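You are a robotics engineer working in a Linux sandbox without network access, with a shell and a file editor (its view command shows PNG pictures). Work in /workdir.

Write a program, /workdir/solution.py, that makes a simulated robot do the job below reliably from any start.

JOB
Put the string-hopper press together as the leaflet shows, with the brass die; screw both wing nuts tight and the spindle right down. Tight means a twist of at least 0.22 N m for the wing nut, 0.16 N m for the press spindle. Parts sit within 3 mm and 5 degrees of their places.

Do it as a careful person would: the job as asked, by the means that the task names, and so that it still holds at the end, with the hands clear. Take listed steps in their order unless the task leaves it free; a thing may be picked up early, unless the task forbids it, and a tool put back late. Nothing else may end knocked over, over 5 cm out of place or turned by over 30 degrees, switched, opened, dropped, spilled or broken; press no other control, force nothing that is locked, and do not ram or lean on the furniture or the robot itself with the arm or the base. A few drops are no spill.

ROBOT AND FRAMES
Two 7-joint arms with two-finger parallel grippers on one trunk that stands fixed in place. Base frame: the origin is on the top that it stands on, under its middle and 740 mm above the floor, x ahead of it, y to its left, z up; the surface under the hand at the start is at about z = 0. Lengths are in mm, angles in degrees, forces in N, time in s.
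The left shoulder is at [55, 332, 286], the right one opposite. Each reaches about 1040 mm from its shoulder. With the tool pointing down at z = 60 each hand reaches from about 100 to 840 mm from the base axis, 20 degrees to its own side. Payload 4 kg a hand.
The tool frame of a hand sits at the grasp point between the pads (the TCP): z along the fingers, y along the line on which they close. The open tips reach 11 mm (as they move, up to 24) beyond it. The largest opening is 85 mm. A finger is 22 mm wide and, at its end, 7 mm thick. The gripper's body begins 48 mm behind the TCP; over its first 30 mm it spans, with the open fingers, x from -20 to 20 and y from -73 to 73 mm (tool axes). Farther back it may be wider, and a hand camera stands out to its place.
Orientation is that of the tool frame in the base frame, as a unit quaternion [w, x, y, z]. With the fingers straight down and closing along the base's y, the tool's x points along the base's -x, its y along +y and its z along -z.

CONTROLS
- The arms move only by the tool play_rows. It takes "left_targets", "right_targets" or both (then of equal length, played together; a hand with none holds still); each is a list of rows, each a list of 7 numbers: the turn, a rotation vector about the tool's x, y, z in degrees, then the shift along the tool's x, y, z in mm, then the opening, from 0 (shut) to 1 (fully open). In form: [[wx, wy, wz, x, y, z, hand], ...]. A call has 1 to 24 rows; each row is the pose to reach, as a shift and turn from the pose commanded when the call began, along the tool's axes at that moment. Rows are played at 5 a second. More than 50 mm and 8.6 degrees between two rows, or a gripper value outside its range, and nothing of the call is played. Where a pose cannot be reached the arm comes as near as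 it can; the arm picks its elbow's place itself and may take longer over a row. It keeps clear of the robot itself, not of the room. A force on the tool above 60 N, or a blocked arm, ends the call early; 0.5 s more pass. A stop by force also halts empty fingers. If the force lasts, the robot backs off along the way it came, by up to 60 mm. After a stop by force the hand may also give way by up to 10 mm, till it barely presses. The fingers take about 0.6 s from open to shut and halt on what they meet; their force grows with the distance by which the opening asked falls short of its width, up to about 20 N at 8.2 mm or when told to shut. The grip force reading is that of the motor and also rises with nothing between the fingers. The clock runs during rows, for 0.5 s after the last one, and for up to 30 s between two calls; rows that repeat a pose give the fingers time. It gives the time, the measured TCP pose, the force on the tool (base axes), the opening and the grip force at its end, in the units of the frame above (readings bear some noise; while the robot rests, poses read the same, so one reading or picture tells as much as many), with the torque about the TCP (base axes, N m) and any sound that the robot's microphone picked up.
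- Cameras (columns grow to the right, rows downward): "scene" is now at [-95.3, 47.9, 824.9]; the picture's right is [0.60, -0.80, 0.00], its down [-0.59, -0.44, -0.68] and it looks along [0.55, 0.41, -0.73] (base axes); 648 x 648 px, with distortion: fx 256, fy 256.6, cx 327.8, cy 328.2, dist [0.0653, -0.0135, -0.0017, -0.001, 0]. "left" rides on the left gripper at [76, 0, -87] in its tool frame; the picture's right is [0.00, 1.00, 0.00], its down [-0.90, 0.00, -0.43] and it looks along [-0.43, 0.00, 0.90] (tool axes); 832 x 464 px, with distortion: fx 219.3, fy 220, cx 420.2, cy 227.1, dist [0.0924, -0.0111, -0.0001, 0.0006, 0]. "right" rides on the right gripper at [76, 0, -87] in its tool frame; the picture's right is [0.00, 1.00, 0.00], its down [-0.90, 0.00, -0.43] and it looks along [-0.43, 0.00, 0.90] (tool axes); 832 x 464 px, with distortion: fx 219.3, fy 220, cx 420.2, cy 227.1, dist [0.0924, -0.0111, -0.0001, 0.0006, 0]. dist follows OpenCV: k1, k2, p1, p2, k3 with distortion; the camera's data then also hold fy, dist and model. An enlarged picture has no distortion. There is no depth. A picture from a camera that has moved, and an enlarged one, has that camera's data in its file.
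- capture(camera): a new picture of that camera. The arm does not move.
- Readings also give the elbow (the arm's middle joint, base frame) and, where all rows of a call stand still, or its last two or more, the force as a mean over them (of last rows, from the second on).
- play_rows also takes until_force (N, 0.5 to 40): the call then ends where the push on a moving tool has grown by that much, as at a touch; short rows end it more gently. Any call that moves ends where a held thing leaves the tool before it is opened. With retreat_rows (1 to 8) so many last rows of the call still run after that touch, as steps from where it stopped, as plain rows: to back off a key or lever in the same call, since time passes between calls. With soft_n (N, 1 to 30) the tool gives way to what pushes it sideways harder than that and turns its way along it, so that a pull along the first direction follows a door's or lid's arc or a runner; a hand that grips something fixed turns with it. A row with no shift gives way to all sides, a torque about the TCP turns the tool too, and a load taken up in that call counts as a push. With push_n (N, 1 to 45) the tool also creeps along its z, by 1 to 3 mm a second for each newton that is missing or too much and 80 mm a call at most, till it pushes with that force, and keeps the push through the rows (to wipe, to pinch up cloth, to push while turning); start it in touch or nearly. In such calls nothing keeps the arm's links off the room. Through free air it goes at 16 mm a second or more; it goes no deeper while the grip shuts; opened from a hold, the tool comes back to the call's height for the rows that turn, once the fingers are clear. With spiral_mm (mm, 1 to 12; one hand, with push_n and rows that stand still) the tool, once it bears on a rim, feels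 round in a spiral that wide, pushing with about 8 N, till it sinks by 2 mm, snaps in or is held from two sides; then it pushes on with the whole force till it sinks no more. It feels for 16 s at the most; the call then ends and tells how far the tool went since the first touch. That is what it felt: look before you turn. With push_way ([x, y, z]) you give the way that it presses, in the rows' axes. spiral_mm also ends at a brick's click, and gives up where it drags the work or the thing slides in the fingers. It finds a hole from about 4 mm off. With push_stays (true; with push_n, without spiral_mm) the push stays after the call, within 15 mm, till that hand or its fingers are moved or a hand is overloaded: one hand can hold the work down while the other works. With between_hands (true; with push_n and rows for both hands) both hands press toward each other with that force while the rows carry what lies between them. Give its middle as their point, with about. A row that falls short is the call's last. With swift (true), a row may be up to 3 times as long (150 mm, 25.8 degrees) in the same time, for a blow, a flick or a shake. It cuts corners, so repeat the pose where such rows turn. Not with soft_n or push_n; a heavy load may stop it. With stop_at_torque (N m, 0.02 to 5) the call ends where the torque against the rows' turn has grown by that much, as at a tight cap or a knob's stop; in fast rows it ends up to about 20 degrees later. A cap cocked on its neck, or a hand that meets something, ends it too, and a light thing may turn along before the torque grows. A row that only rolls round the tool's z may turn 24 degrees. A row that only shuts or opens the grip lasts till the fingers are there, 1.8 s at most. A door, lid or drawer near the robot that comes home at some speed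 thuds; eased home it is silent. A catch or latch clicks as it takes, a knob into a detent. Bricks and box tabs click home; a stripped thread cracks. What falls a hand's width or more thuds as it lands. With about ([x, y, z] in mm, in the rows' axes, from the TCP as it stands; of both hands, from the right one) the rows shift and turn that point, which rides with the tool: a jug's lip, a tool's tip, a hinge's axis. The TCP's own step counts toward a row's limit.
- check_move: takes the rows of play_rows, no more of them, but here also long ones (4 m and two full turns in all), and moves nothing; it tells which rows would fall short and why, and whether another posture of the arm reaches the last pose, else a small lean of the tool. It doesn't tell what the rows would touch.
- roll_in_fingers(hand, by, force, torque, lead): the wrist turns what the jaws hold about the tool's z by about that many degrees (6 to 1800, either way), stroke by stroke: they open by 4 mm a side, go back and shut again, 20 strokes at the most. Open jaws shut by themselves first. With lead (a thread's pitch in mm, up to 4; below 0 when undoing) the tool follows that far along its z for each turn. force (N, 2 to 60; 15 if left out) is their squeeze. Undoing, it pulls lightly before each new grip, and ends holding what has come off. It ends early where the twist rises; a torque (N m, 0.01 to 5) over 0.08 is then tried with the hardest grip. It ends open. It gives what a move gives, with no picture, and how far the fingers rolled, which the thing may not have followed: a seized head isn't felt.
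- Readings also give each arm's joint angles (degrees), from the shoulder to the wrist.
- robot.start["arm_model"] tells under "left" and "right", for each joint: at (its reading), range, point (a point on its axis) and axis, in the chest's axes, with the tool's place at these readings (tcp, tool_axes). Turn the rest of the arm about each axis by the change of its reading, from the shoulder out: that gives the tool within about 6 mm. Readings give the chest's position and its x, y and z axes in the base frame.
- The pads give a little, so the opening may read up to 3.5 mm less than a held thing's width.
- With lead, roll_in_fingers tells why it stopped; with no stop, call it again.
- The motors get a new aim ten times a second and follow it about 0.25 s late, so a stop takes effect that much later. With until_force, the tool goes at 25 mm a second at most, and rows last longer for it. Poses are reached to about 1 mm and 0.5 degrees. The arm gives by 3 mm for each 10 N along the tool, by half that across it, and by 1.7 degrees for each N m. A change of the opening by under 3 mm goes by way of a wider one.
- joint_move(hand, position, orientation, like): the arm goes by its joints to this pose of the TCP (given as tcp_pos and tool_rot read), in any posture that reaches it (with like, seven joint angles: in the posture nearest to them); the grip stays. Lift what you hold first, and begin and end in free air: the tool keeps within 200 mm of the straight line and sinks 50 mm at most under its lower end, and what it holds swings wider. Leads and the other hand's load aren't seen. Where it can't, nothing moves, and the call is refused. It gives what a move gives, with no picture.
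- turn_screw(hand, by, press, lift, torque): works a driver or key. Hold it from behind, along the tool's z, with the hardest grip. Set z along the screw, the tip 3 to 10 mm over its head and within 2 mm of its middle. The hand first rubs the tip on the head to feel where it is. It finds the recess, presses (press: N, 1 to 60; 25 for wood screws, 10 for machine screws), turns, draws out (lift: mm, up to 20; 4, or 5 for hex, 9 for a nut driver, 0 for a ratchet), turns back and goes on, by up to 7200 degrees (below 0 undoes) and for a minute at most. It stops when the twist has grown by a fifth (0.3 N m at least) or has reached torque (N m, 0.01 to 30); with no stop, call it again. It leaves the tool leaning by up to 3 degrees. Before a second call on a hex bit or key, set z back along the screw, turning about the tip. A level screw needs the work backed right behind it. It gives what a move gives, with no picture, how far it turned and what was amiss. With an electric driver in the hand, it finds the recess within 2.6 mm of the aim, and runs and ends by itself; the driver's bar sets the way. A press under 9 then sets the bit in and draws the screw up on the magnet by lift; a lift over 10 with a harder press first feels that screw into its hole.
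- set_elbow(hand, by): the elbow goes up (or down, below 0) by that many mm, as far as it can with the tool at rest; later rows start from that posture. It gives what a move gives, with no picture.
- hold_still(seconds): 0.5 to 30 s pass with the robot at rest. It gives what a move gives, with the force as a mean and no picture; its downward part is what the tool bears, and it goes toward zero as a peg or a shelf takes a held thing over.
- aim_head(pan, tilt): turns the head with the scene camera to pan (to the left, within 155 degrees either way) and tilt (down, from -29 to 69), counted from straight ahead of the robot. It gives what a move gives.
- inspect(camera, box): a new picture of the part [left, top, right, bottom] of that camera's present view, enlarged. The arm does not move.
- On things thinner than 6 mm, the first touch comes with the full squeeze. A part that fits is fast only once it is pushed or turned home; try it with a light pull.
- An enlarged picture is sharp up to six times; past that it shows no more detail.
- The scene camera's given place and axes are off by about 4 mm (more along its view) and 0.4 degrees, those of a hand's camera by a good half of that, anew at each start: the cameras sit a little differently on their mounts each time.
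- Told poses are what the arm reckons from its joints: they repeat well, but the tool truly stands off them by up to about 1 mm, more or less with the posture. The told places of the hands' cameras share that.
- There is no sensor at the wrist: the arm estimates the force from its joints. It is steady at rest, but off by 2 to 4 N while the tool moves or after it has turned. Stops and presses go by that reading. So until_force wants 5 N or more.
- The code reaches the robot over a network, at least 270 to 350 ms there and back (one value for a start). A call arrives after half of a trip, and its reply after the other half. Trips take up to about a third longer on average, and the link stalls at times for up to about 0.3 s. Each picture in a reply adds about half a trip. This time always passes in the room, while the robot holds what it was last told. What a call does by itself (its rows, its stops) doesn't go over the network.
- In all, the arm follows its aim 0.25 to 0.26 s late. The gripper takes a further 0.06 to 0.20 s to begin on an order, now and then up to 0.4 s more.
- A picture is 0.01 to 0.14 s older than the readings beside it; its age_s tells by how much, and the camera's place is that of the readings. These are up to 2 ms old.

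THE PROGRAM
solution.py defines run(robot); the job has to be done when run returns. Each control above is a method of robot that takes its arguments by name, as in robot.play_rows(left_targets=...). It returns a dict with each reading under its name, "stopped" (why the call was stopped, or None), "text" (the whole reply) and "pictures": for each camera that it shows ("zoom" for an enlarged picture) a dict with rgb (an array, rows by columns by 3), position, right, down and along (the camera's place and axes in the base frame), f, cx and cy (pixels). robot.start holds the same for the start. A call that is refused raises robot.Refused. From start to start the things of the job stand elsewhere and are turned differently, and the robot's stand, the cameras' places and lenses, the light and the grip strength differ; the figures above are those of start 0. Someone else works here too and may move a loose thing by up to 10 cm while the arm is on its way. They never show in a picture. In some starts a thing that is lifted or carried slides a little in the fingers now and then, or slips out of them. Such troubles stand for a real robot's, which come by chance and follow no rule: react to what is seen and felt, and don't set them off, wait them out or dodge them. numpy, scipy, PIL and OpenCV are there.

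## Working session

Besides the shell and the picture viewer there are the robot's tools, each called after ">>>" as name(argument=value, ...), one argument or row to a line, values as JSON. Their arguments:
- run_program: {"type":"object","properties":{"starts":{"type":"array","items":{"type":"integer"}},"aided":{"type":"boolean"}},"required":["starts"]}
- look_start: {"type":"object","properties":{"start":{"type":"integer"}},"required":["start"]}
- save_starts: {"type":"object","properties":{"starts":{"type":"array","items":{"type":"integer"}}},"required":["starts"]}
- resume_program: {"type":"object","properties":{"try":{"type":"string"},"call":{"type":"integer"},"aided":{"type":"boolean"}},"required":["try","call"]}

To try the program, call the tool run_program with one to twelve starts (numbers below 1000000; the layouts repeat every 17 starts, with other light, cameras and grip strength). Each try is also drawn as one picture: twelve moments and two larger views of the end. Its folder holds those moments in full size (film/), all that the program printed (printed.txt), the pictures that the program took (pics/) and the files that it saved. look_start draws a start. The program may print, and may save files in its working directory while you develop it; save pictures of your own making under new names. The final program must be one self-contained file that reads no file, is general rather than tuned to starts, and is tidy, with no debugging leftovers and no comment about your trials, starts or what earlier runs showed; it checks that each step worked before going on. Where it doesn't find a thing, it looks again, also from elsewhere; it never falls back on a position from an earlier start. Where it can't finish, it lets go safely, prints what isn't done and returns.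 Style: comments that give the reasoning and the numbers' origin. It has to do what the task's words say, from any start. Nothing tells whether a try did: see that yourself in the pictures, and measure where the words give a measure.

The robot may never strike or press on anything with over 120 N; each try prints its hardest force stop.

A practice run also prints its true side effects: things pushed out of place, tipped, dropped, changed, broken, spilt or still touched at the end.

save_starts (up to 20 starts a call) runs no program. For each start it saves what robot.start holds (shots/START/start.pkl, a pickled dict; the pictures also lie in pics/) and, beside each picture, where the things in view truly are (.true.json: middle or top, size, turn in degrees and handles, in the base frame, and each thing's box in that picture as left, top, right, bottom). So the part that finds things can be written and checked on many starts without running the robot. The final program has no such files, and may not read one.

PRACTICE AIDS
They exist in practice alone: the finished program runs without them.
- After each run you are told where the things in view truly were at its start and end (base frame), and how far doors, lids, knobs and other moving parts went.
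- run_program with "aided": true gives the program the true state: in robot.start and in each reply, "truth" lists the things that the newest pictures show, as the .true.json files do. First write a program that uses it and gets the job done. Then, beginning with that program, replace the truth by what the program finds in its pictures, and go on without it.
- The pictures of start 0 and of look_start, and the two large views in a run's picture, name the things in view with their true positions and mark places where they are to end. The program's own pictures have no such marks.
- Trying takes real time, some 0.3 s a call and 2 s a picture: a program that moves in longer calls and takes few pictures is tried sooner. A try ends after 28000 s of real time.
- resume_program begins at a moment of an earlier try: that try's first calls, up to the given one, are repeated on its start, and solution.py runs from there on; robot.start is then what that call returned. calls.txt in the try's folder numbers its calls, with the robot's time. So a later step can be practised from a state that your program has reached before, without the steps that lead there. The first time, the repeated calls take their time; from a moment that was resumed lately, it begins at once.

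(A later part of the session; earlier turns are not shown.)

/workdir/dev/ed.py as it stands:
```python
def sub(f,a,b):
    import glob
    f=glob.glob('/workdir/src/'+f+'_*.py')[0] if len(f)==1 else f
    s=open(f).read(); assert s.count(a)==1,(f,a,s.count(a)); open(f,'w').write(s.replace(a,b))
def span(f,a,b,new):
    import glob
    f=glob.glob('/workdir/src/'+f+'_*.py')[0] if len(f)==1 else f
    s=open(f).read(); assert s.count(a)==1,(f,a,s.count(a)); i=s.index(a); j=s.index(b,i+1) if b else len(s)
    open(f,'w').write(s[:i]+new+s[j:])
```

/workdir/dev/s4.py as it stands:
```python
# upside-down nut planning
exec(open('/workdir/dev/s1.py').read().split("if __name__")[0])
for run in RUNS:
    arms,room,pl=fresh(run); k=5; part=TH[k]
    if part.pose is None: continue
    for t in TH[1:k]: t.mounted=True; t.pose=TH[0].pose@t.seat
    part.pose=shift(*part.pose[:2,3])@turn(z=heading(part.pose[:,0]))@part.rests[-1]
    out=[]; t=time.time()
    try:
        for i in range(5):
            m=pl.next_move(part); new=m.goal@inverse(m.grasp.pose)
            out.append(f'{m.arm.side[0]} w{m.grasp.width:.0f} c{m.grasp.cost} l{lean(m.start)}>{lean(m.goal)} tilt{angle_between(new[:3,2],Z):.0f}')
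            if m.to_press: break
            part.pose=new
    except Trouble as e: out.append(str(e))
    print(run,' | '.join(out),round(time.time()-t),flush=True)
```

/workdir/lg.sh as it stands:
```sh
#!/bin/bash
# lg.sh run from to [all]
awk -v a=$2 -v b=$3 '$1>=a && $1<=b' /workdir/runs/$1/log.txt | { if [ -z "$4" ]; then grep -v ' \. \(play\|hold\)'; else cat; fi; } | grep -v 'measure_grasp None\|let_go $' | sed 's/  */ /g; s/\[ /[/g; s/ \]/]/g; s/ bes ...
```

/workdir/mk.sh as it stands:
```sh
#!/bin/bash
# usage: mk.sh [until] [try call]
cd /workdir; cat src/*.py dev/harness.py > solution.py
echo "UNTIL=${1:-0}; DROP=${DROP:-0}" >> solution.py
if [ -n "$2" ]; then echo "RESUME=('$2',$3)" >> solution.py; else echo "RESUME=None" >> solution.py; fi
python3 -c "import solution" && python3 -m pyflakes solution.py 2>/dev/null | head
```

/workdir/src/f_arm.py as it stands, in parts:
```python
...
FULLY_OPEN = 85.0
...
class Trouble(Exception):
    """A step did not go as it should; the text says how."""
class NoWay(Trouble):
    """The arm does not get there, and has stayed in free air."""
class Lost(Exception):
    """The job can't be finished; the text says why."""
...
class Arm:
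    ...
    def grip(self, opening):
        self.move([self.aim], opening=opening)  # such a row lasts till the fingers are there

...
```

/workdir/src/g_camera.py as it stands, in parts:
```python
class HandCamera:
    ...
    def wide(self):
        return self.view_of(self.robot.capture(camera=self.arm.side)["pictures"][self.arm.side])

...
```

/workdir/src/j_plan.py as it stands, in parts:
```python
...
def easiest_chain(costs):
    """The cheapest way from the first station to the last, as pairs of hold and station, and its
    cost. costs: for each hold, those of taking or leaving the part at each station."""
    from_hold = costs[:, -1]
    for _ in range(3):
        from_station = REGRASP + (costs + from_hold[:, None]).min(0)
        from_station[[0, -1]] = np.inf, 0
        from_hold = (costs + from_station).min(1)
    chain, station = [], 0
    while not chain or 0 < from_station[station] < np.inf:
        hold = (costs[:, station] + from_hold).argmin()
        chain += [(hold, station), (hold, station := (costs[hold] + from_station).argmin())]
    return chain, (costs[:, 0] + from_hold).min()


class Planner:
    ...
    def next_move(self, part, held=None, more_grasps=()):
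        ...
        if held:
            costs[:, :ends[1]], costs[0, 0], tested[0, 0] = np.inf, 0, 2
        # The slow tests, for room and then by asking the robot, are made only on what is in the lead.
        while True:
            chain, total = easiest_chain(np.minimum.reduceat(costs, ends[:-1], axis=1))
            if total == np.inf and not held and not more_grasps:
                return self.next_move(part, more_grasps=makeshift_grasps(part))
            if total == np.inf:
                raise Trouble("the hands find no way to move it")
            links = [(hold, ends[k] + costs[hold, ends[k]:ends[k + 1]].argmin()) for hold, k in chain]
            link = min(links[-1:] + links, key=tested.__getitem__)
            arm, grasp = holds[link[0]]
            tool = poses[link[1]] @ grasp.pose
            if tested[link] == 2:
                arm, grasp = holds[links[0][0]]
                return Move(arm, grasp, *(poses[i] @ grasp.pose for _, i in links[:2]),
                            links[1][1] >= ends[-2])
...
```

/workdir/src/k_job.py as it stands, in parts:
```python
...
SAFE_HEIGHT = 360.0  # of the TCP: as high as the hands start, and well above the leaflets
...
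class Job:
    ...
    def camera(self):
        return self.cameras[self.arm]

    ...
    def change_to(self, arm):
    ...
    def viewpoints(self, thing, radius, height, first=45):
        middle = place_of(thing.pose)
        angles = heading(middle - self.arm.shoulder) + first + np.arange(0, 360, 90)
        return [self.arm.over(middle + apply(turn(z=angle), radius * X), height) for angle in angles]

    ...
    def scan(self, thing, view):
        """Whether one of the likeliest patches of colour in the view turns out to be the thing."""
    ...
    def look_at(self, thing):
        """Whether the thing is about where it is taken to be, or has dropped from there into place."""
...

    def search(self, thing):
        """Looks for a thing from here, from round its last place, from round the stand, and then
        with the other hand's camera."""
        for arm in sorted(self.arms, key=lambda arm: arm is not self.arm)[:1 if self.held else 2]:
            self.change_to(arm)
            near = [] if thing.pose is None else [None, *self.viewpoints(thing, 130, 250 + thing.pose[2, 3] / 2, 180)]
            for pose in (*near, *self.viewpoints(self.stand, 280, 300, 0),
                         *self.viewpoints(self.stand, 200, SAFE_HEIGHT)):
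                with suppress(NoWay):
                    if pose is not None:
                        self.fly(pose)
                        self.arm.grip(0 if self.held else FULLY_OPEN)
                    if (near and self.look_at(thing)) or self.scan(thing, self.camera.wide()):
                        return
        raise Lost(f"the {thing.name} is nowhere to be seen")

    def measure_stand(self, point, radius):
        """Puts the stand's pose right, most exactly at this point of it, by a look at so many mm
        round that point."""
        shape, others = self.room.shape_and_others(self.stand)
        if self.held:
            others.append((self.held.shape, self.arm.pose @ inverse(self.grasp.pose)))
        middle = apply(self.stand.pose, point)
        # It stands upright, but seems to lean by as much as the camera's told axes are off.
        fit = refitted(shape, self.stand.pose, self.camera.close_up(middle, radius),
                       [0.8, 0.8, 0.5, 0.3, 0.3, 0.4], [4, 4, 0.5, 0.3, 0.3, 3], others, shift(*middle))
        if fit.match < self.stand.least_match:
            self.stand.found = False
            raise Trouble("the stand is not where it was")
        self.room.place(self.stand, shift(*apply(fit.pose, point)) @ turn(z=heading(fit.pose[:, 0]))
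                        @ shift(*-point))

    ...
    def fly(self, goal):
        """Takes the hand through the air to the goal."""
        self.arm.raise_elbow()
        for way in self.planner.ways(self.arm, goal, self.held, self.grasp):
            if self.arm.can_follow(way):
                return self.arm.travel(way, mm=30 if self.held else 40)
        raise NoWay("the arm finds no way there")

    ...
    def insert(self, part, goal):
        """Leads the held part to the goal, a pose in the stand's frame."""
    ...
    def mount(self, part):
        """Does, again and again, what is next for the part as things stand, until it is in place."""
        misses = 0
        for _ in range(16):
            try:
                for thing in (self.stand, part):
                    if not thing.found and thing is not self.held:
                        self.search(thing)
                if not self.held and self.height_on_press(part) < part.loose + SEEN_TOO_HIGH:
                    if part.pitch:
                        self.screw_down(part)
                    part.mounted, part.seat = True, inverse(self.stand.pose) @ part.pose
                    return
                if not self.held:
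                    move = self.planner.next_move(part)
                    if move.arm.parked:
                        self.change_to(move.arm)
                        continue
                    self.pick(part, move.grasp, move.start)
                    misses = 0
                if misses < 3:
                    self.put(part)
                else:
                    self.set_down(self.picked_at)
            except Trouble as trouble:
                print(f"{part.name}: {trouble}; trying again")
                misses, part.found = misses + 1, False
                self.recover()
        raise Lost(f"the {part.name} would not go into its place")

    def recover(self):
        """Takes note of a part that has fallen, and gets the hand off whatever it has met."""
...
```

```bash
cd /workdir; python3 - <<'E'
import sys; sys.path.insert(0,'dev')
from ed import *
sub('j','''    for _ in range(3):
        from_station''','''    for _ in range(4):  # a nut on its head has to be set down three times, and once more if cornered
        from_station''')
E
timeout 560 python3 dev/s4.py; cat /tmp/r1a.txt | tail -n +12; ./lg.sh 031_start46 10 20; ./lg.sh 031_start46 120 140
```

```text
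028_start0 l w41 c4 l30>30 tilt180 | l w41 c4 l14>45 tilt121 | l w41 c4 l30>1 tilt90 | l w41 c4 l45>45 tilt0 | l w19 c0.0 l0>0 tilt0 9
028_start2 l w41 c4 l14>45 tilt121 | l w41 c4 l30>1 tilt90 | l w41 c4 l45>45 tilt0 | l w19 c0.0 l0>0 tilt0 5
028_start3 l w19 c8.0 l30>30 tilt180 | l w41 c4 l14>45 tilt121 | l w41 c4 l0>31 tilt90 | l w41 c4 l45>45 tilt0 | l w19 c0.0 l0>0 tilt0 22
028_start4 r w41 c4 l14>45 tilt121 | r w41 c4 l30>1 tilt90 | r w41 c4 l44>46 tilt0 | r w19 c0.0 l0>0 tilt0 10
028_start5 l w41 c4 l14>45 tilt121 | l w41 c4 l16>15 tilt90 | l w41 c4 l44>46 tilt0 | l w19 c0.0 l0>0 tilt0 5
028_start6 l w41 c4 l14>45 tilt121 | l w41 c4 l30>1 tilt90 | l w41 c4 l45>45 tilt0 | l w19 c0.0 l0>0 tilt0 7
028_start8 l w41 c4 l14>45 tilt121 | l w41 c4 l15>16 tilt90 | l w41 c4 l45>45 tilt0 | l w19 c0.0 l0>0 tilt0 6
028_start9 r w41 c4 l14>45 tilt121 | r w41 c4 l15>16 tilt90 | r w41 c4 l45>45 tilt0 | r w19 c0.0 l0>0 tilt0 6
028_start10 l w38 c8.0 l30>30 tilt180 | l w41 c4 l14>45 tilt121 | l w41 c4 l30>1 tilt90 | l w41 c4 l45>45 tilt0 | l w19 c0.0 l0>0 tilt0 20
028_start11 l w41 c4 l60>1 tilt121 | l w41 c4 l15>16 tilt90 | l w41 c4 l45>45 tilt0 | l w19 c0.0 l0>0 tilt0 8
028_start12 l w19 c8.0 l15>15 tilt180 | l w41 c4 l14>45 tilt121 | l w41 c4 l30>1 tilt90 | l w41 c4 l44>46 tilt0 | l w19 c0.0 l0>0 tilt0 27
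028_start13 l w41 c4 l14>45 tilt121 | l w41 c4 l30>1 tilt90 | l w41 c4 l44>46 tilt0 | l w19 c0.0 l0>0 tilt0 7
031_start46 16 barrel scan True -> False
031_start46 129 barrel scan True -> False
031_start46 137 barrel look True -> True [ 0.5 -0.9 -0.1] 0 180
339 calls
 14 23.3 recognise -> stand True [403.7 511.5 -0.6] h133.7 l0.2 m0.62 s0.79 p804 n3 | true [402. 511. 97.] y-47.0 t0 err [1.4 0.3 -0.6]
 15 23.3 recognise -> brass die True [214.6 527.2 -0.8] h0.1 l0.1 m0.82 s1.00 p377 n9 | true [213. 527. 8.] y129.0 t0 err [1.6 0.2 -0.8]
 16 23.3 recognise -> barrel True [242.4 549.4 1.] h-0.2 l2.5 m0.55 s0.96 p166 n11 | true [471. 631. 28.] y167.0 t0 err [-228.3 -80.4 1.]
 17 23.3 recognise -> piston True [560.9 693. -0.1] h0.0 l0.1 m0.72 s1.00 p293 n8 | true [560. 694. 36.] y-98.0 t0 err [0.8 -1. -0.1]
 18 23.3 recognise -> bridge False [533. 172.2 18.2] h37.0 l102.5 m0.32 s0.71 p35 n14 | true [450. 326. 11.] y-130.0 t0 err [89.2 -162.6 4.8]
 19 23.3 recognise -> bridge False [562.5 279.2 0.9] h48.6 l12.7 m0.37 s0.98 p95 n14 | true [450. 326. 11.] y-130.0 t0 err [110.4 -45.6 0.6]
 20 23.3 recognise -> bridge False [682.9 411.4 86.4] h-166.8 l91.0 m0.19 s1.00 p-37 n14 | true [450. 326. 11.] y-130.0 t0 err [238.5 76. 75.2]
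 123 361.9 recognise -> barrel False [241.2 545.1 1.6] h-1.0 l12.5 m0.01 s1.00 p-144 n3 | true [471. 631. 28.] y167.0 t0 err [-226.1 -81.1 0.9]
 123 361.9 PRINT barrel: it is not where it was; trying again
 123 361.9 recover 
 125 365.4 search barrel
 125 365.4 change_to left
 127 366.8 recognise -> barrel False [241. 547.1 1.5] h-0.7 l10.4 m0.01 s1.00 p-146 n3 | true [471. 631. 28.] y167.0 t0 err [-226.8 -80. 1.]
 129 366.8 recognise -> barrel True [471.2 630.2 55.5] h-180.0 l179.8 m0.85 s0.60 p201 n11 | true [471. 631. 28.] y167.0 t0 err [0.1 -0.7 -0.2]
 131 366.8 refused left hand would fall short: row 22, 23, 24 (row 22: the arm would meet the robot's body; short by 6.0 mm and 4.0 degrees; no clear posture reaches the last pose from here; it does with the tool turned by [-9.0, 
 132 366.8 next_move -> left w51 c0.0 [467.8 636.1 50.6] h-60.1 l135.1 => [144.8 164.6 32.3] h-15.0 l135.0 False
 132 366.8 pick barrel w51 [467.8 636.1 50.6] h-60.1 l135.1
 137 381.0 recognise -> barrel True [471.6 629.9 0.4] h-0.1 l0.4 m0.80 s1.00 p332 n9 | true [471. 631. 28.] y167.0 t0 err [0.5 -1. 0.4]
 137 381.0 PRINT barrel: it is not where it was; trying again
 137 381.0 recover 
 139 384.8 search barrel
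 139 384.8 change_to left
```

```bash
cd /workdir; for s in 51 53 59 60 61 72; do echo "== $s"; grep -h PRINT runs/032_start$s/log.txt | sed 's/  */ /g; s/; trying again//' | cut -c1-110 | uniq -f3 -c | head -14; done; cat src/b_solids.py src/d_views.py
```

```text
== 51
      1  119 162.5 PRINT barrel: TESTDROP
      1  139 186.8 PRINT barrel: stopped in row 7 (left hand): the held thing left the tool; the commanded pose is now
      1  198 266.1 PRINT bridge: the hands find no way to move it
      1  222 297.1 PRINT bridge: TESTDROP
      1  276 370.5 PRINT wing nut: TESTDROP
     15  416 536.0 PRINT wing nut: it is not where it was
      1 1204 1518.4 PRINT Stopped: the wing nut would not go into its place
      1 1207 1523.6 PRINT Not done: wing nut, wing nut, spindle
== 53
      1  83 132.7 PRINT brass die: TESTDROP
      1  131 199.6 PRINT barrel: TESTDROP
      1  184 271.4 PRINT piston: TESTDROP
      1  298 428.7 PRINT bridge: TESTDROP
     15  306 434.3 PRINT bridge: the hands find no way to move it
      1  364 564.5 PRINT Stopped: the bridge would not go into its place
      1  366 566.9 PRINT The hand could not be taken clear: the arm fell short of its pose
      1  366 566.9 PRINT Not done: bridge, wing nut, wing nut, spindle
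== 59
      1  99 147.7 PRINT brass die: TESTDROP
      1  129 185.4 PRINT brass die: it is not where it was
      1  206 294.9 PRINT piston: TESTDROP
      1  300 428.4 PRINT bridge: TESTDROP
     15  305 433.8 PRINT bridge: the hands find no way to move it
      1  363 561.1 PRINT Stopped: the bridge would not go into its place
      1  365 563.7 PRINT The hand could not be taken clear: the arm fell short of its pose
      1  365 563.7 PRINT Not done: bridge, wing nut, wing nut, spindle
== 60
      1  93 141.1 PRINT brass die: TESTDROP
      1  143 212.3 PRINT barrel: TESTDROP
      1  227 336.3 PRINT bridge: TESTDROP
      1  284 421.4 PRINT wing nut: TESTDROP
      1  611 877.2 PRINT Stopped: the wing nut would not go into its place
      1  615 884.3 PRINT Not done: wing nut, wing nut, spindle
== 61
      1  99 146.4 PRINT barrel: it is not where it was
      1  122 175.8 PRINT barrel: TESTDROP
      1  203 289.3 PRINT bridge: TESTDROP
     15  210 294.8 PRINT bridge: the hands find no way to move it
      1  270 420.0 PRINT Stopped: the bridge would not go into its place
      1  272 422.6 PRINT The hand could not be taken clear: the arm fell short of its pose
      1  272 422.6 PRINT Not done: bridge, wing nut, wing nut, spindle
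== 72
      1  71 112.8 PRINT brass die: it is not where it was
      1  124 187.4 PRINT barrel: it is not where it was
      1  146 220.2 PRINT barrel: TESTDROP
      1  231 348.1 PRINT piston: TESTDROP
      1  289 443.6 PRINT bridge: it is not where it was
      1  382 540.0 PRINT bridge: TESTDROP
      1  393 554.7 PRINT bridge: it is not where it was
      1  401 568.3 PRINT bridge: the arm fell short of its pose
      1  415 592.1 PRINT bridge: it is not where it was
      1  485 709.7 PRINT wing nut: it is not where it was
      2  506 742.4 PRINT wing nut: TESTDROP
      1  697 1136.7 PRINT wing nut: stopped in row 1 (left hand): the held thing left the tool; the commanded pose is 
      1 1007 1594.9 PRINT Stopped: the wing nut would not go into its place
      1 1011 1602.1 PRINT Not done: wing nut, spindle


# ---------------------------------------------------------------------------------------------
# Solids. One description of a thing serves for finding it in pictures and for keeping clear of it.
# ---------------------------------------------------------------------------------------------


class Section:
    """A plane figure, with a table of signed distances to its border (below 0 inside)."""

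    def __init__(self, corners):
        self.corners = np.array(corners, float)
        self.cell = max(0.1, np.ptp(self.corners, axis=0).max() / 500)
        self.low = self.corners.min(0) - 60 * self.cell
        self.size = (np.ptp(self.corners, axis=0) / self.cell).astype(int) + 121
        inside = np.zeros(self.size[::-1], np.uint8)
        cv2.fillPoly(inside, [np.round((self.corners - self.low) / self.cell).astype(np.int32)], 1)
        self.table = self.cell * (cv2.distanceTransform(1 - inside, cv2.DIST_L2, 5)
                                  - cv2.distanceTransform(inside, cv2.DIST_L2, 5) + inside)

    def distance(self, a, b):
        a, b = (a - self.low[0]) / self.cell, (b - self.low[1]) / self.cell
        column, row = np.clip(a, 0, self.size[0] - 1), np.clip(b, 0, self.size[1] - 1)
        return (self.table[(row + 0.5).astype(int), (column + 0.5).astype(int)]
                + self.cell * np.sqrt((a - column) ** 2 + (b - row) ** 2))


def along_line(a, b, step):
    """Points spread over a line, each with the line's direction (N x 6)."""
    count = max(1, int(length(b - a) / step + 0.37))
    share = (np.arange(count)[:, None] + 0.5) / count
    return np.hstack([a + share * (b - a), np.tile(unit(b - a), (count, 1))])


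def along_circle(radius, z, step):
    count = max(10, int(2 * np.pi * radius / step))
    angle = np.arange(count) * 2 * np.pi / count
    c, s = np.cos(angle), np.sin(angle)
    return np.stack([radius * c, radius * s, np.full(count, z), -s, c, 0 * c], 1)


class Turned:
    """A body of revolution about its z; the profile is a closed line of (radius, z)."""

    def __init__(self, material, profile, pose=np.eye(4)):
        self.material, self.pose, self.profile = material, pose, np.array(profile, float)
        solid = self.profile[:, 0].min() == 0
        mirrored = self.profile[::-1] * [-1, 1]
        self.section = Section(np.vstack([self.profile, mirrored]) if solid else self.profile)

    def distance(self, p):
        return self.section.distance(np.sqrt(p[..., 0] ** 2 + p[..., 1] ** 2), p[..., 2])

    def rims(self, step):
        return [along_circle(r, z, step) for r, z in self.profile if r > 0]

    def flanks(self, eye, step):
        """The lines along which the eye grazes the cylinders and cones."""
        lines, reach = [], np.hypot(eye[0], eye[1]) + 1e-9
        for (r0, z0), (r1, z1) in zip(self.profile, np.roll(self.profile, -1, 0)):
            if min(r0, r1) > 0 and abs(z1 - z0) > 2:
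                cosine = (r0 + (r1 - r0) * (eye[2] - z0) / (z1 - z0)) / reach
                for side in (-1, 1) if abs(cosine) < 1 else ():
                    angle = np.arctan2(eye[1], eye[0]) + side * np.arccos(cosine)
                    out = np.array([np.cos(angle), np.sin(angle), 0])
                    lines.append(along_line(r0 * out + z0 * Z, r1 * out + z1 * Z, step))
        return lines

    def skin(self, step):
        rings = np.vstack([along_line(a, b, step)[:, :2]
                           for a, b in zip(self.profile, np.roll(self.profile, -1, 0))])
        return np.vstack([along_circle(r, z, step)[:, :3] for r, z in rings if r > 0])


class Slab:
    """A plane figure in x and y, drawn out from z0 to z1."""

    def __init__(self, material, corners, z0, z1, pose=np.eye(4)):
        self.material, self.pose, self.z0, self.z1 = material, pose, z0, z1
        self.section = Section(corners)
        flat = np.pad(self.section.corners, ((0, 0), (0, 1)))
        self.sides = list(zip(flat, np.roll(flat, -1, 0)))

    def distance(self, p):
        across = self.section.distance(p[..., 0], p[..., 1])
        along = np.maximum(self.z0 - p[..., 2], p[..., 2] - self.z1)
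        return (np.sqrt(np.maximum(across, 0) ** 2 + np.maximum(along, 0) ** 2)
                + np.minimum(np.maximum(across, along), 0))

    def rims(self, step):
        lines = [along_line(a + z * Z, b + z * Z, step)
                 for a, b in self.sides for z in (self.z0, self.z1)]
        for (a, b), (_, c) in zip(self.sides, self.sides[1:] + self.sides[:1]):
            if angle_between(b - a, c - b) > 60:  # gentler corners only stand for a curve
                lines.append(along_line(b + self.z0 * Z, b + self.z1 * Z, step))
        return lines

    def flanks(self, eye, step):
        return []

    def skin(self, step):
        low, high = self.section.corners.min(0), self.section.corners.max(0)
        x, y = np.meshgrid(*(along_line(low[[i]], high[[i]], step)[:, 0] for i in (0, 1)))
        face = np.stack([x, y, 0 * x], -1)[self.section.distance(x, y) < 0]
        border = np.vstack([along_line(a, b, step)[:, :3] for a, b in self.sides])
        levels = along_line(self.z0 * Z, self.z1 * Z, step)[:, :3]
        return np.vstack([face + self.z0 * Z, face + self.z1 * Z] + [border + z for z in levels])


def moved(solid, pose):
    other = copy(solid)
    other.pose = pose @ solid.pose
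    return other


def rectangle(x0, x1, y0, y1, radius=0):
    if not radius:
        return [(x0, y0), (x1, y0), (x1, y1), (x0, y1)]
    middles = rectangle(x0 + radius, x1 - radius, y0 + radius, y1 - radius)
    return [(x + radius * np.cos(a), y + radius * np.sin(a)) for k, (x, y) in enumerate(middles)
            for a in np.radians(180 + 90 * k + np.linspace(0, 90, 6))]


class Shape:
    """A rigid thing made of solids. period: the least turn about its z that leaves it as it
    was, 0 if it is round."""

    def __init__(self, name, solids, period=180, step=None):
        self.name, self.solids, self.period = name, solids, period
        self.into = [inverse(solid.pose) for solid in solids]
        self.rim_points = {}
        corners = self.rims(3.0)[:, :3]
        self.box = np.array([[corners.min(0), corners.max(0)]])
        self.middle = self.box.mean((0, 1))
        self.radius = length(corners - self.middle).max()
        self.step = step or np.clip(self.radius / 14, 1.5, 5.0)  # some hundred points on the edges
        skins = [apply(solid.pose, solid.skin(2 * self.step)) for solid in solids]
        materials = np.concatenate([[s.material] * len(k) for s, k in zip(solids, skins)])
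        bare = self.distance(np.vstack(skins)) > -0.5
        self.skin, self.materials = np.vstack(skins)[bare], materials[bare]
        self.points = np.vstack([self.skin, corners])

    def distance(self, points):
        return np.min([solid.distance(apply(into, points))
                       for solid, into in zip(self.solids, self.into)], 0)

    def foot(self, pose):
        return apply(pose, self.points)[:, 2].min()

    @staticmethod
    def gathered(solids_and_lines):
        lines = [moved_edges(solid.pose, line) for solid, some in solids_and_lines for line in some]
        return np.vstack(lines + [np.zeros((0, 6))])

    def rims(self, step):
        if step not in self.rim_points:
            self.rim_points[step] = self.gathered((s, s.rims(step)) for s in self.solids)
        return self.rim_points[step]

    def edges(self, eye):
        """All points, with directions, where a picture taken from the eye may show an edge."""
        flanks = self.gathered((solid, solid.flanks(apply(into, eye), self.step))
                               for solid, into in zip(self.solids, self.into))
        return np.vstack([self.rims(self.step), flanks])

    def hides(self, points, eye, margin=-0.25):
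        """Whether the shape, grown by the margin, stands between the eye and each point."""
        rays = unit(eye - points)
        nearest = np.sum((self.middle - points) * rays, 1)
        gone = np.maximum(nearest - self.radius - abs(margin), 0.0)
        end = np.minimum(nearest + self.radius + abs(margin), length(eye - points))
        hidden = np.zeros(len(points), bool)
        miss = length(points + nearest[:, None] * rays - self.middle)
        going = np.flatnonzero((miss < self.radius + abs(margin)) & (gone < end))
        while len(going):
            free = self.distance(points[going] + gone[going, None] * rays[going]) - margin
            hidden[going] = free < 0
            gone[going] += np.maximum(free, np.minimum(0.6 + 0.3 * gone[going], 2 * self.step))
            going = going[(free >= 0) & (gone[going] < end[going])]
        return hidden


def moved_edges(pose, edges):
    return np.hstack([apply(pose, edges[:, :3]), edges[:, 3:] @ pose[:3, :3].T])
# ---------------------------------------------------------------------------------------------
# Pictures.
# ---------------------------------------------------------------------------------------------

FAINT_EDGE = 0.025  # change of the tones a pixel; about three times what the grain makes


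def told_camera(picture):
    pose = shift(*picture["position"])
    pose[:3, :3] = np.transpose([picture["right"], picture["down"], picture["along"]])
    return pose


def lens_of(picture):
    return np.array([[picture["f"], 0, picture["cx"]],
                     [0, picture.get("fy", picture["f"]), picture["cy"]], [0, 0, 1]])


def sampled(image, pixels):
    """The image's values at an array of pixels; 0 outside of it."""
    flat = pixels.reshape(-1, 2).astype(np.float32)
    block = np.pad(flat, ((0, -len(flat) % 256 or 256), (0, 0))).reshape(-1, 256, 2)
    values = cv2.remap(image, block, None, cv2.INTER_LINEAR).reshape(-1, *image.shape[2:])
    return values[:len(flat)].reshape(*pixels.shape[:-1], *image.shape[2:])


class View:
    """A picture freed of distortion, with its camera's pose. covers: the corners of boxes in
    front of the camera, whose part of the picture is of no use."""

    def __init__(self, picture, pose, covers=()):
        self.pose, self.eye, self.lens = pose, place_of(pose), lens_of(picture)
        self.projection = self.lens @ inverse(pose)[:3]
        self.rgb = picture["rgb"]
        usable = np.full(self.rgb.shape[:2], 255, np.uint8)
        if "dist" in picture:
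            self.rgb, usable = (cv2.undistort(image, self.lens, np.array(picture["dist"], float))
                                for image in (self.rgb, usable))
        for corners in covers:
            cv2.fillConvexPoly(usable, cv2.convexHull(self.pixels(corners).astype(np.int32)), 0)
        self.usable = cv2.erode(usable, np.ones((7, 7)), borderValue=0)

    def pixels(self, points):
        seen = apply(self.projection, points)
        return seen[..., :2] / np.maximum(seen[..., 2:], 1.0)

    def shows(self, points):
        return (sampled(self.usable, self.pixels(points)) == 255) & (
            (points - self.eye) @ self.pose[:3, 2] > 1)

    def rays(self, pixels):
        """Directions through the pixels, each one unit long along the camera's axis."""
        flat = np.concatenate([pixels, np.ones_like(pixels[..., :1])], -1)
        return flat @ np.linalg.inv(self.projection[:, :3]).T

    def mm_a_pixel(self, point):
        return (point - self.eye) @ self.pose[:3, 2] / self.lens[0, 0]

    def tones(self):
        """Logarithms of the colours, so that a contrast counts the same in shade and light."""
        return cv2.GaussianBlur(np.log(self.rgb + np.float32(8)), (0, 0), 0.9)

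    @cached_property
    def slopes(self):
        """The products xx, xy and yy of the picture's gradient, summed over the colours."""
        tones, total = self.tones(), np.ones((1, 3))
        x, y = (cv2.Scharr(tones, -1, *order, scale=1 / 32) for order in ((1, 0), (0, 1)))
        return cv2.merge([cv2.transform(a * b, total) for a, b in ((x, x), (x, y), (y, y))])

    @cached_property
    def likeness(self):
        """How much each pixel looks like each coloured material: from -1 to 1, 0 where unknown."""
        # Between the ratios red to green and green to blue, each material lies on a ray of its
        # own that starts at the table's grey.
        red, green, blue = cv2.split(self.tones())
        strength, hue = cv2.cartToPolar(red - green + 0.01, green - blue - 0.12, angleInDegrees=True)
        coloured, known = np.clip((strength - 0.13) / 0.15, 0, 1), self.usable > 0
        return {name: known * (2 * coloured * np.clip((half - abs(wrapped(hue - ray))) / 8, 0, 1) - 1)
                for name, ray, half in (("red", 5, 30), ("wood", 47, 21), ("brass", 71, 22))}

    def edges_across(self, pixels, normals, reach):
        """The offsets and weights of the five clearest edges that run across each normal."""
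        steps = np.arange(-reach - 1, reach + 2, dtype=np.float32)
        xx, xy, yy = sampled(self.slopes, pixels[:, None] + steps[:, None] * normals[:, None]).T
        x, y = np.float32(normals.T)
        across = (xx * x * x + 2 * xy * x * y + yy * y * y).T
        steep = np.sqrt(np.maximum(across, 0))
        before, here, after = steep[:, :-2], steep[:, 1:-1], steep[:, 2:]
        square = (across > 0.9 * (xx + yy).T)[:, 1:-1]  # to the normal, within 18 degrees
        weights = np.where(square & (here >= before) & (here > after),
                           here ** 2 / (here ** 2 + FAINT_EDGE ** 2), 0)
        offsets = steps[1:-1] + np.clip(
            (after - before) / (2 * np.abs(2 * here - before - after) + 1e-6), -0.5, 0.5)
        clearest = np.argpartition(-weights, 4, axis=1)[:, :5]
        return np.take_along_axis(offsets, clearest, 1), np.take_along_axis(weights, clearest, 1)
```

```bash
cd /workdir; ./lg.sh 032_start53 298 306; ./lg.sh 032_start59 300 305; ./lg.sh 032_start61 203 210; ./lg.sh 032_start51 190 204; cat dev/s3.py
```

```text
 298 428.7 PRINT bridge: TESTDROP; trying again
 298 428.7 recover 
 301 432.9 search bridge
 301 432.9 change_to left
 303 434.3 recognise -> bridge False [363.5 401.6 22.] h-82.6 l180.0 m0.28 s0.45 p10 n28 | true [457. 455. 26.] y81.0 t0 err [-93.5 -53.4 -15.]
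 305 434.3 recognise -> bridge False [854.4 231.1 12.3] h142.1 l86.0 m0.35 s1.00 p65 n13 | true [457. 455. 26.] y81.0 t0 err [404.1 -215.2 -12.9]
 306 434.3 recognise -> bridge True [455. 458.6 38.6] h-98.2 l173.9 m0.66 s0.99 p263 n26 | true [457. 455. 26.] y81.0 t0 err [-1.2 3.1 3.3]
 306 434.3 next_move -> ? AttributeError("'NoneType' object has no attribute 'arm'")
 306 434.3 next_move -> ? AttributeError("'NoneType' object has no attribute 'arm'")
 306 434.3 PRINT bridge: the hands find no way to move it; trying again
 306 434.3 recover 
 300 428.4 PRINT bridge: TESTDROP; trying again
 300 428.4 recover 
 303 432.4 search bridge
 303 432.4 change_to left
 305 433.8 recognise -> bridge True [419.3 564.2 35.3] h-129.1 l179.8 m0.62 s0.99 p239 n27 | true [406. 549. 26.] y-129.0 t0 err [13.3 15.1 -1.7]
 305 433.8 next_move -> ? AttributeError("'NoneType' object has no attribute 'arm'")
 305 433.8 next_move -> ? AttributeError("'NoneType' object has no attribute 'arm'")
 305 433.8 PRINT bridge: the hands find no way to move it; trying again
 305 433.8 recover 
 203 289.3 PRINT bridge: TESTDROP; trying again
 203 289.3 recover 
 206 293.5 search bridge
 206 293.5 change_to left
 208 294.8 recognise -> bridge False [433.4 358.3 14.] h-134.8 l96.8 m0.54 s0.82 p175 n15 | true [416. 343. 11.] y46.0 t0 err [9.5 22.8 1.7]
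 210 294.8 recognise -> bridge True [554.3 365.9 21.2] h-132.6 l170.5 m0.58 s0.85 p191 n14 | true [416. 343. 11.] y46.0 t0 err [139.6 21.9 -0.3]
 210 294.8 next_move -> ? AttributeError("'NoneType' object has no attribute 'arm'")
 210 294.8 next_move -> ? AttributeError("'NoneType' object has no attribute 'arm'")
 210 294.8 PRINT bridge: the hands find no way to move it; trying again
 210 294.8 recover 
 196 264.8 search piston
 196 264.8 change_to left
 198 266.1 recognise -> piston True [368.1 556.4 70.3] h-45.9 l0.6 m0.77 s0.65 p188 n20 | true [367. 556. 105.] y-77.0 t0 err [0.7 0.3 1.3]
 198 266.1 mount bridge checkpoint 198
 198 266.1 next_move -> ? AttributeError("'NoneType' object has no attribute 'arm'")
 198 266.1 next_move -> ? AttributeError("'NoneType' object has no attribute 'arm'")
 198 266.1 PRINT bridge: the hands find no way to move it; trying again
 198 266.1 recover 
 200 272.1 search bridge
 200 272.1 change_to left
 202 273.4 recognise -> bridge False [846. 242.3 12.5] h125.6 l89.9 m0.00 s0.00 p0 n1 | true [458. 406. 11.] y-146.0 t0 err [396.9 -157.3 1.5]
 204 273.4 recognise -> bridge True [458.2 405.6 -1.2] h34.0 l0.1 m0.74 s1.00 p429 n12 | true [458. 406. 11.] y-146.0 t0 err [0.2 -0.4 -1.2]
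# plans at all logged 'mount' checkpoints: s3.py GLOB
exec(open('/workdir/dev/p0.py').read())
import re
TH=things_in_order()
for d in sorted(glob.glob('/workdir/runs/'+sys.argv[1])):
    L=open(d+'/log.txt').read(); want={int(n) for n in re.findall(r'mount .* checkpoint (\d+)',L)}; out=[]; done=set()
    for x in records(d.split('/')[-1]):
        if x[0]!='state' or x[1] not in want or x[1] in done: continue
        done.add(x[1]); s=x[2]; rb=Fake()
        for t,y in zip(TH,s['things']): vars(t).update(y)
        def mk(cls,x,**k): o=cls.__new__(cls); vars(o).update(x,**k); return o
        arms=[mk(Arm,y,robot=rb) for y in s['arms']]; room=mk(Room,s['room'],things=TH); room.columns=Room(TH,room.shoulders).columns
        for a in arms: a.aim=a.pose; a.flattest=85 if a is arms[0] and room.is_low_round(a.shoulder) else 60
        pl=Planner(arms,room); part=next(t for t in TH[1:] if not t.mounted)
        if part.pose is None: continue
        txt=[]; t0=time.time()
        for k in range(4):
            try: m=pl.next_move(part)
            except Trouble: txt.append('FAIL'); break
            for a in arms: a.parked=a is not m.arm
            ob=pl.obstacles(part); q=[m.arm.postures(p) for p in (m.start,m.goal)]; cr=[crampedness(p,m.grasp.width,ob) for p in (m.start,m.goal)]
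            if not m.to_press or lean(m.start) or m.arm is not arms[0] or sum(cr)>2 or k:
                txt.append(f"{'' if m.arm is arms[0] else 'FAR '}w{m.grasp.width:.0f}{'+' if m.grasp.cost else ''} l{lean(m.start)}/{lean(m.goal)} s{q[0][1]:.0f}/{q[1][1]:.0f} b{q[0][4]:.0f}/{q[1][4]:.0f} r{q[0][5]:.0f}/{q[1][5]:.0f} c{sum(cr):.0f}")
            room.place(part,m.goal@inverse(m.grasp.pose))
            if m.to_press: break
        if txt: out.append(part.name[-4:]+' '+', '.join(txt))
    print(d[-7:],' | '.join(out),flush=True)
```

```bash
cd /workdir; python3 dev/r1.py 032_start53 bridge "range(300,330)" & python3 dev/r1.py 032_start59 bridge "range(300,330)"; wait;  python3 dev/r1.py 032_start61 bridge "range(205,230)"
```

```text
032_start59 305 bridge look True -> False
8 calls
7 calls
032_start61 210 bridge scan True -> False
032_start61 216 bridge scan True -> False
032_start61 220 bridge look True -> False
032_start61 224 bridge look True -> False
032_start61 228 bridge look True -> False
7 calls
```

```bash
cd /workdir; python3 - <<'E'
import sys; sys.path.insert(0,'dev')
from ed import *
sub('j','raise Trouble("the hands find no way to move it")','raise NoWay("the hands find no way to move it")')
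span('k','    def search(self, thing):','    def measure_stand','''    def search(self, thing, misses):
        """Looks for a thing from here, from round its last place, from round the stand, and then
        with the other hand's camera. Since a view may mislead, each miss starts from a new one."""
        for arm in sorted(self.arms, key=lambda arm: arm is not self.arm)[:1 if self.held else 2]:
            self.change_to(arm)
            poses = self.viewpoints(self.stand, 280, 300, 0) + self.viewpoints(self.stand, 200, SAFE_HEIGHT)
            if thing.pose is not None:
                poses = [None, *self.viewpoints(thing, 130, 250 + thing.pose[2, 3] / 2, 180), *poses]
            first = max(misses - 1, 0) % len(poses)
            for pose in poses[first:] + poses[:first]:
                with suppress(NoWay):
                    if pose is not None:
                        self.fly(pose)
                        self.arm.grip(0 if self.held else FULLY_OPEN)
                    if (thing.pose is not None and self.look_at(thing)) or self.scan(thing, self.camera.wide()):
                        return
        raise Lost(f"the {thing.name} is nowhere to be seen")

''')
sub('k','self.search(thing)','self.search(thing, misses)')
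sub('k','''                misses, part.found = misses + 1, False
                self.recover()
''','''                misses, part.found = misses + 1, False
                if not isinstance(trouble, NoWay):
                    self.recover()
''')
sub('k','for _ in range(16):','for _ in range(20):')
E
DROP=0.6 ./mk.sh
```

```text
(no output)
```

```bash
cd /workdir; DROP=0.7 ./mk.sh
```

```text
(no output)
```

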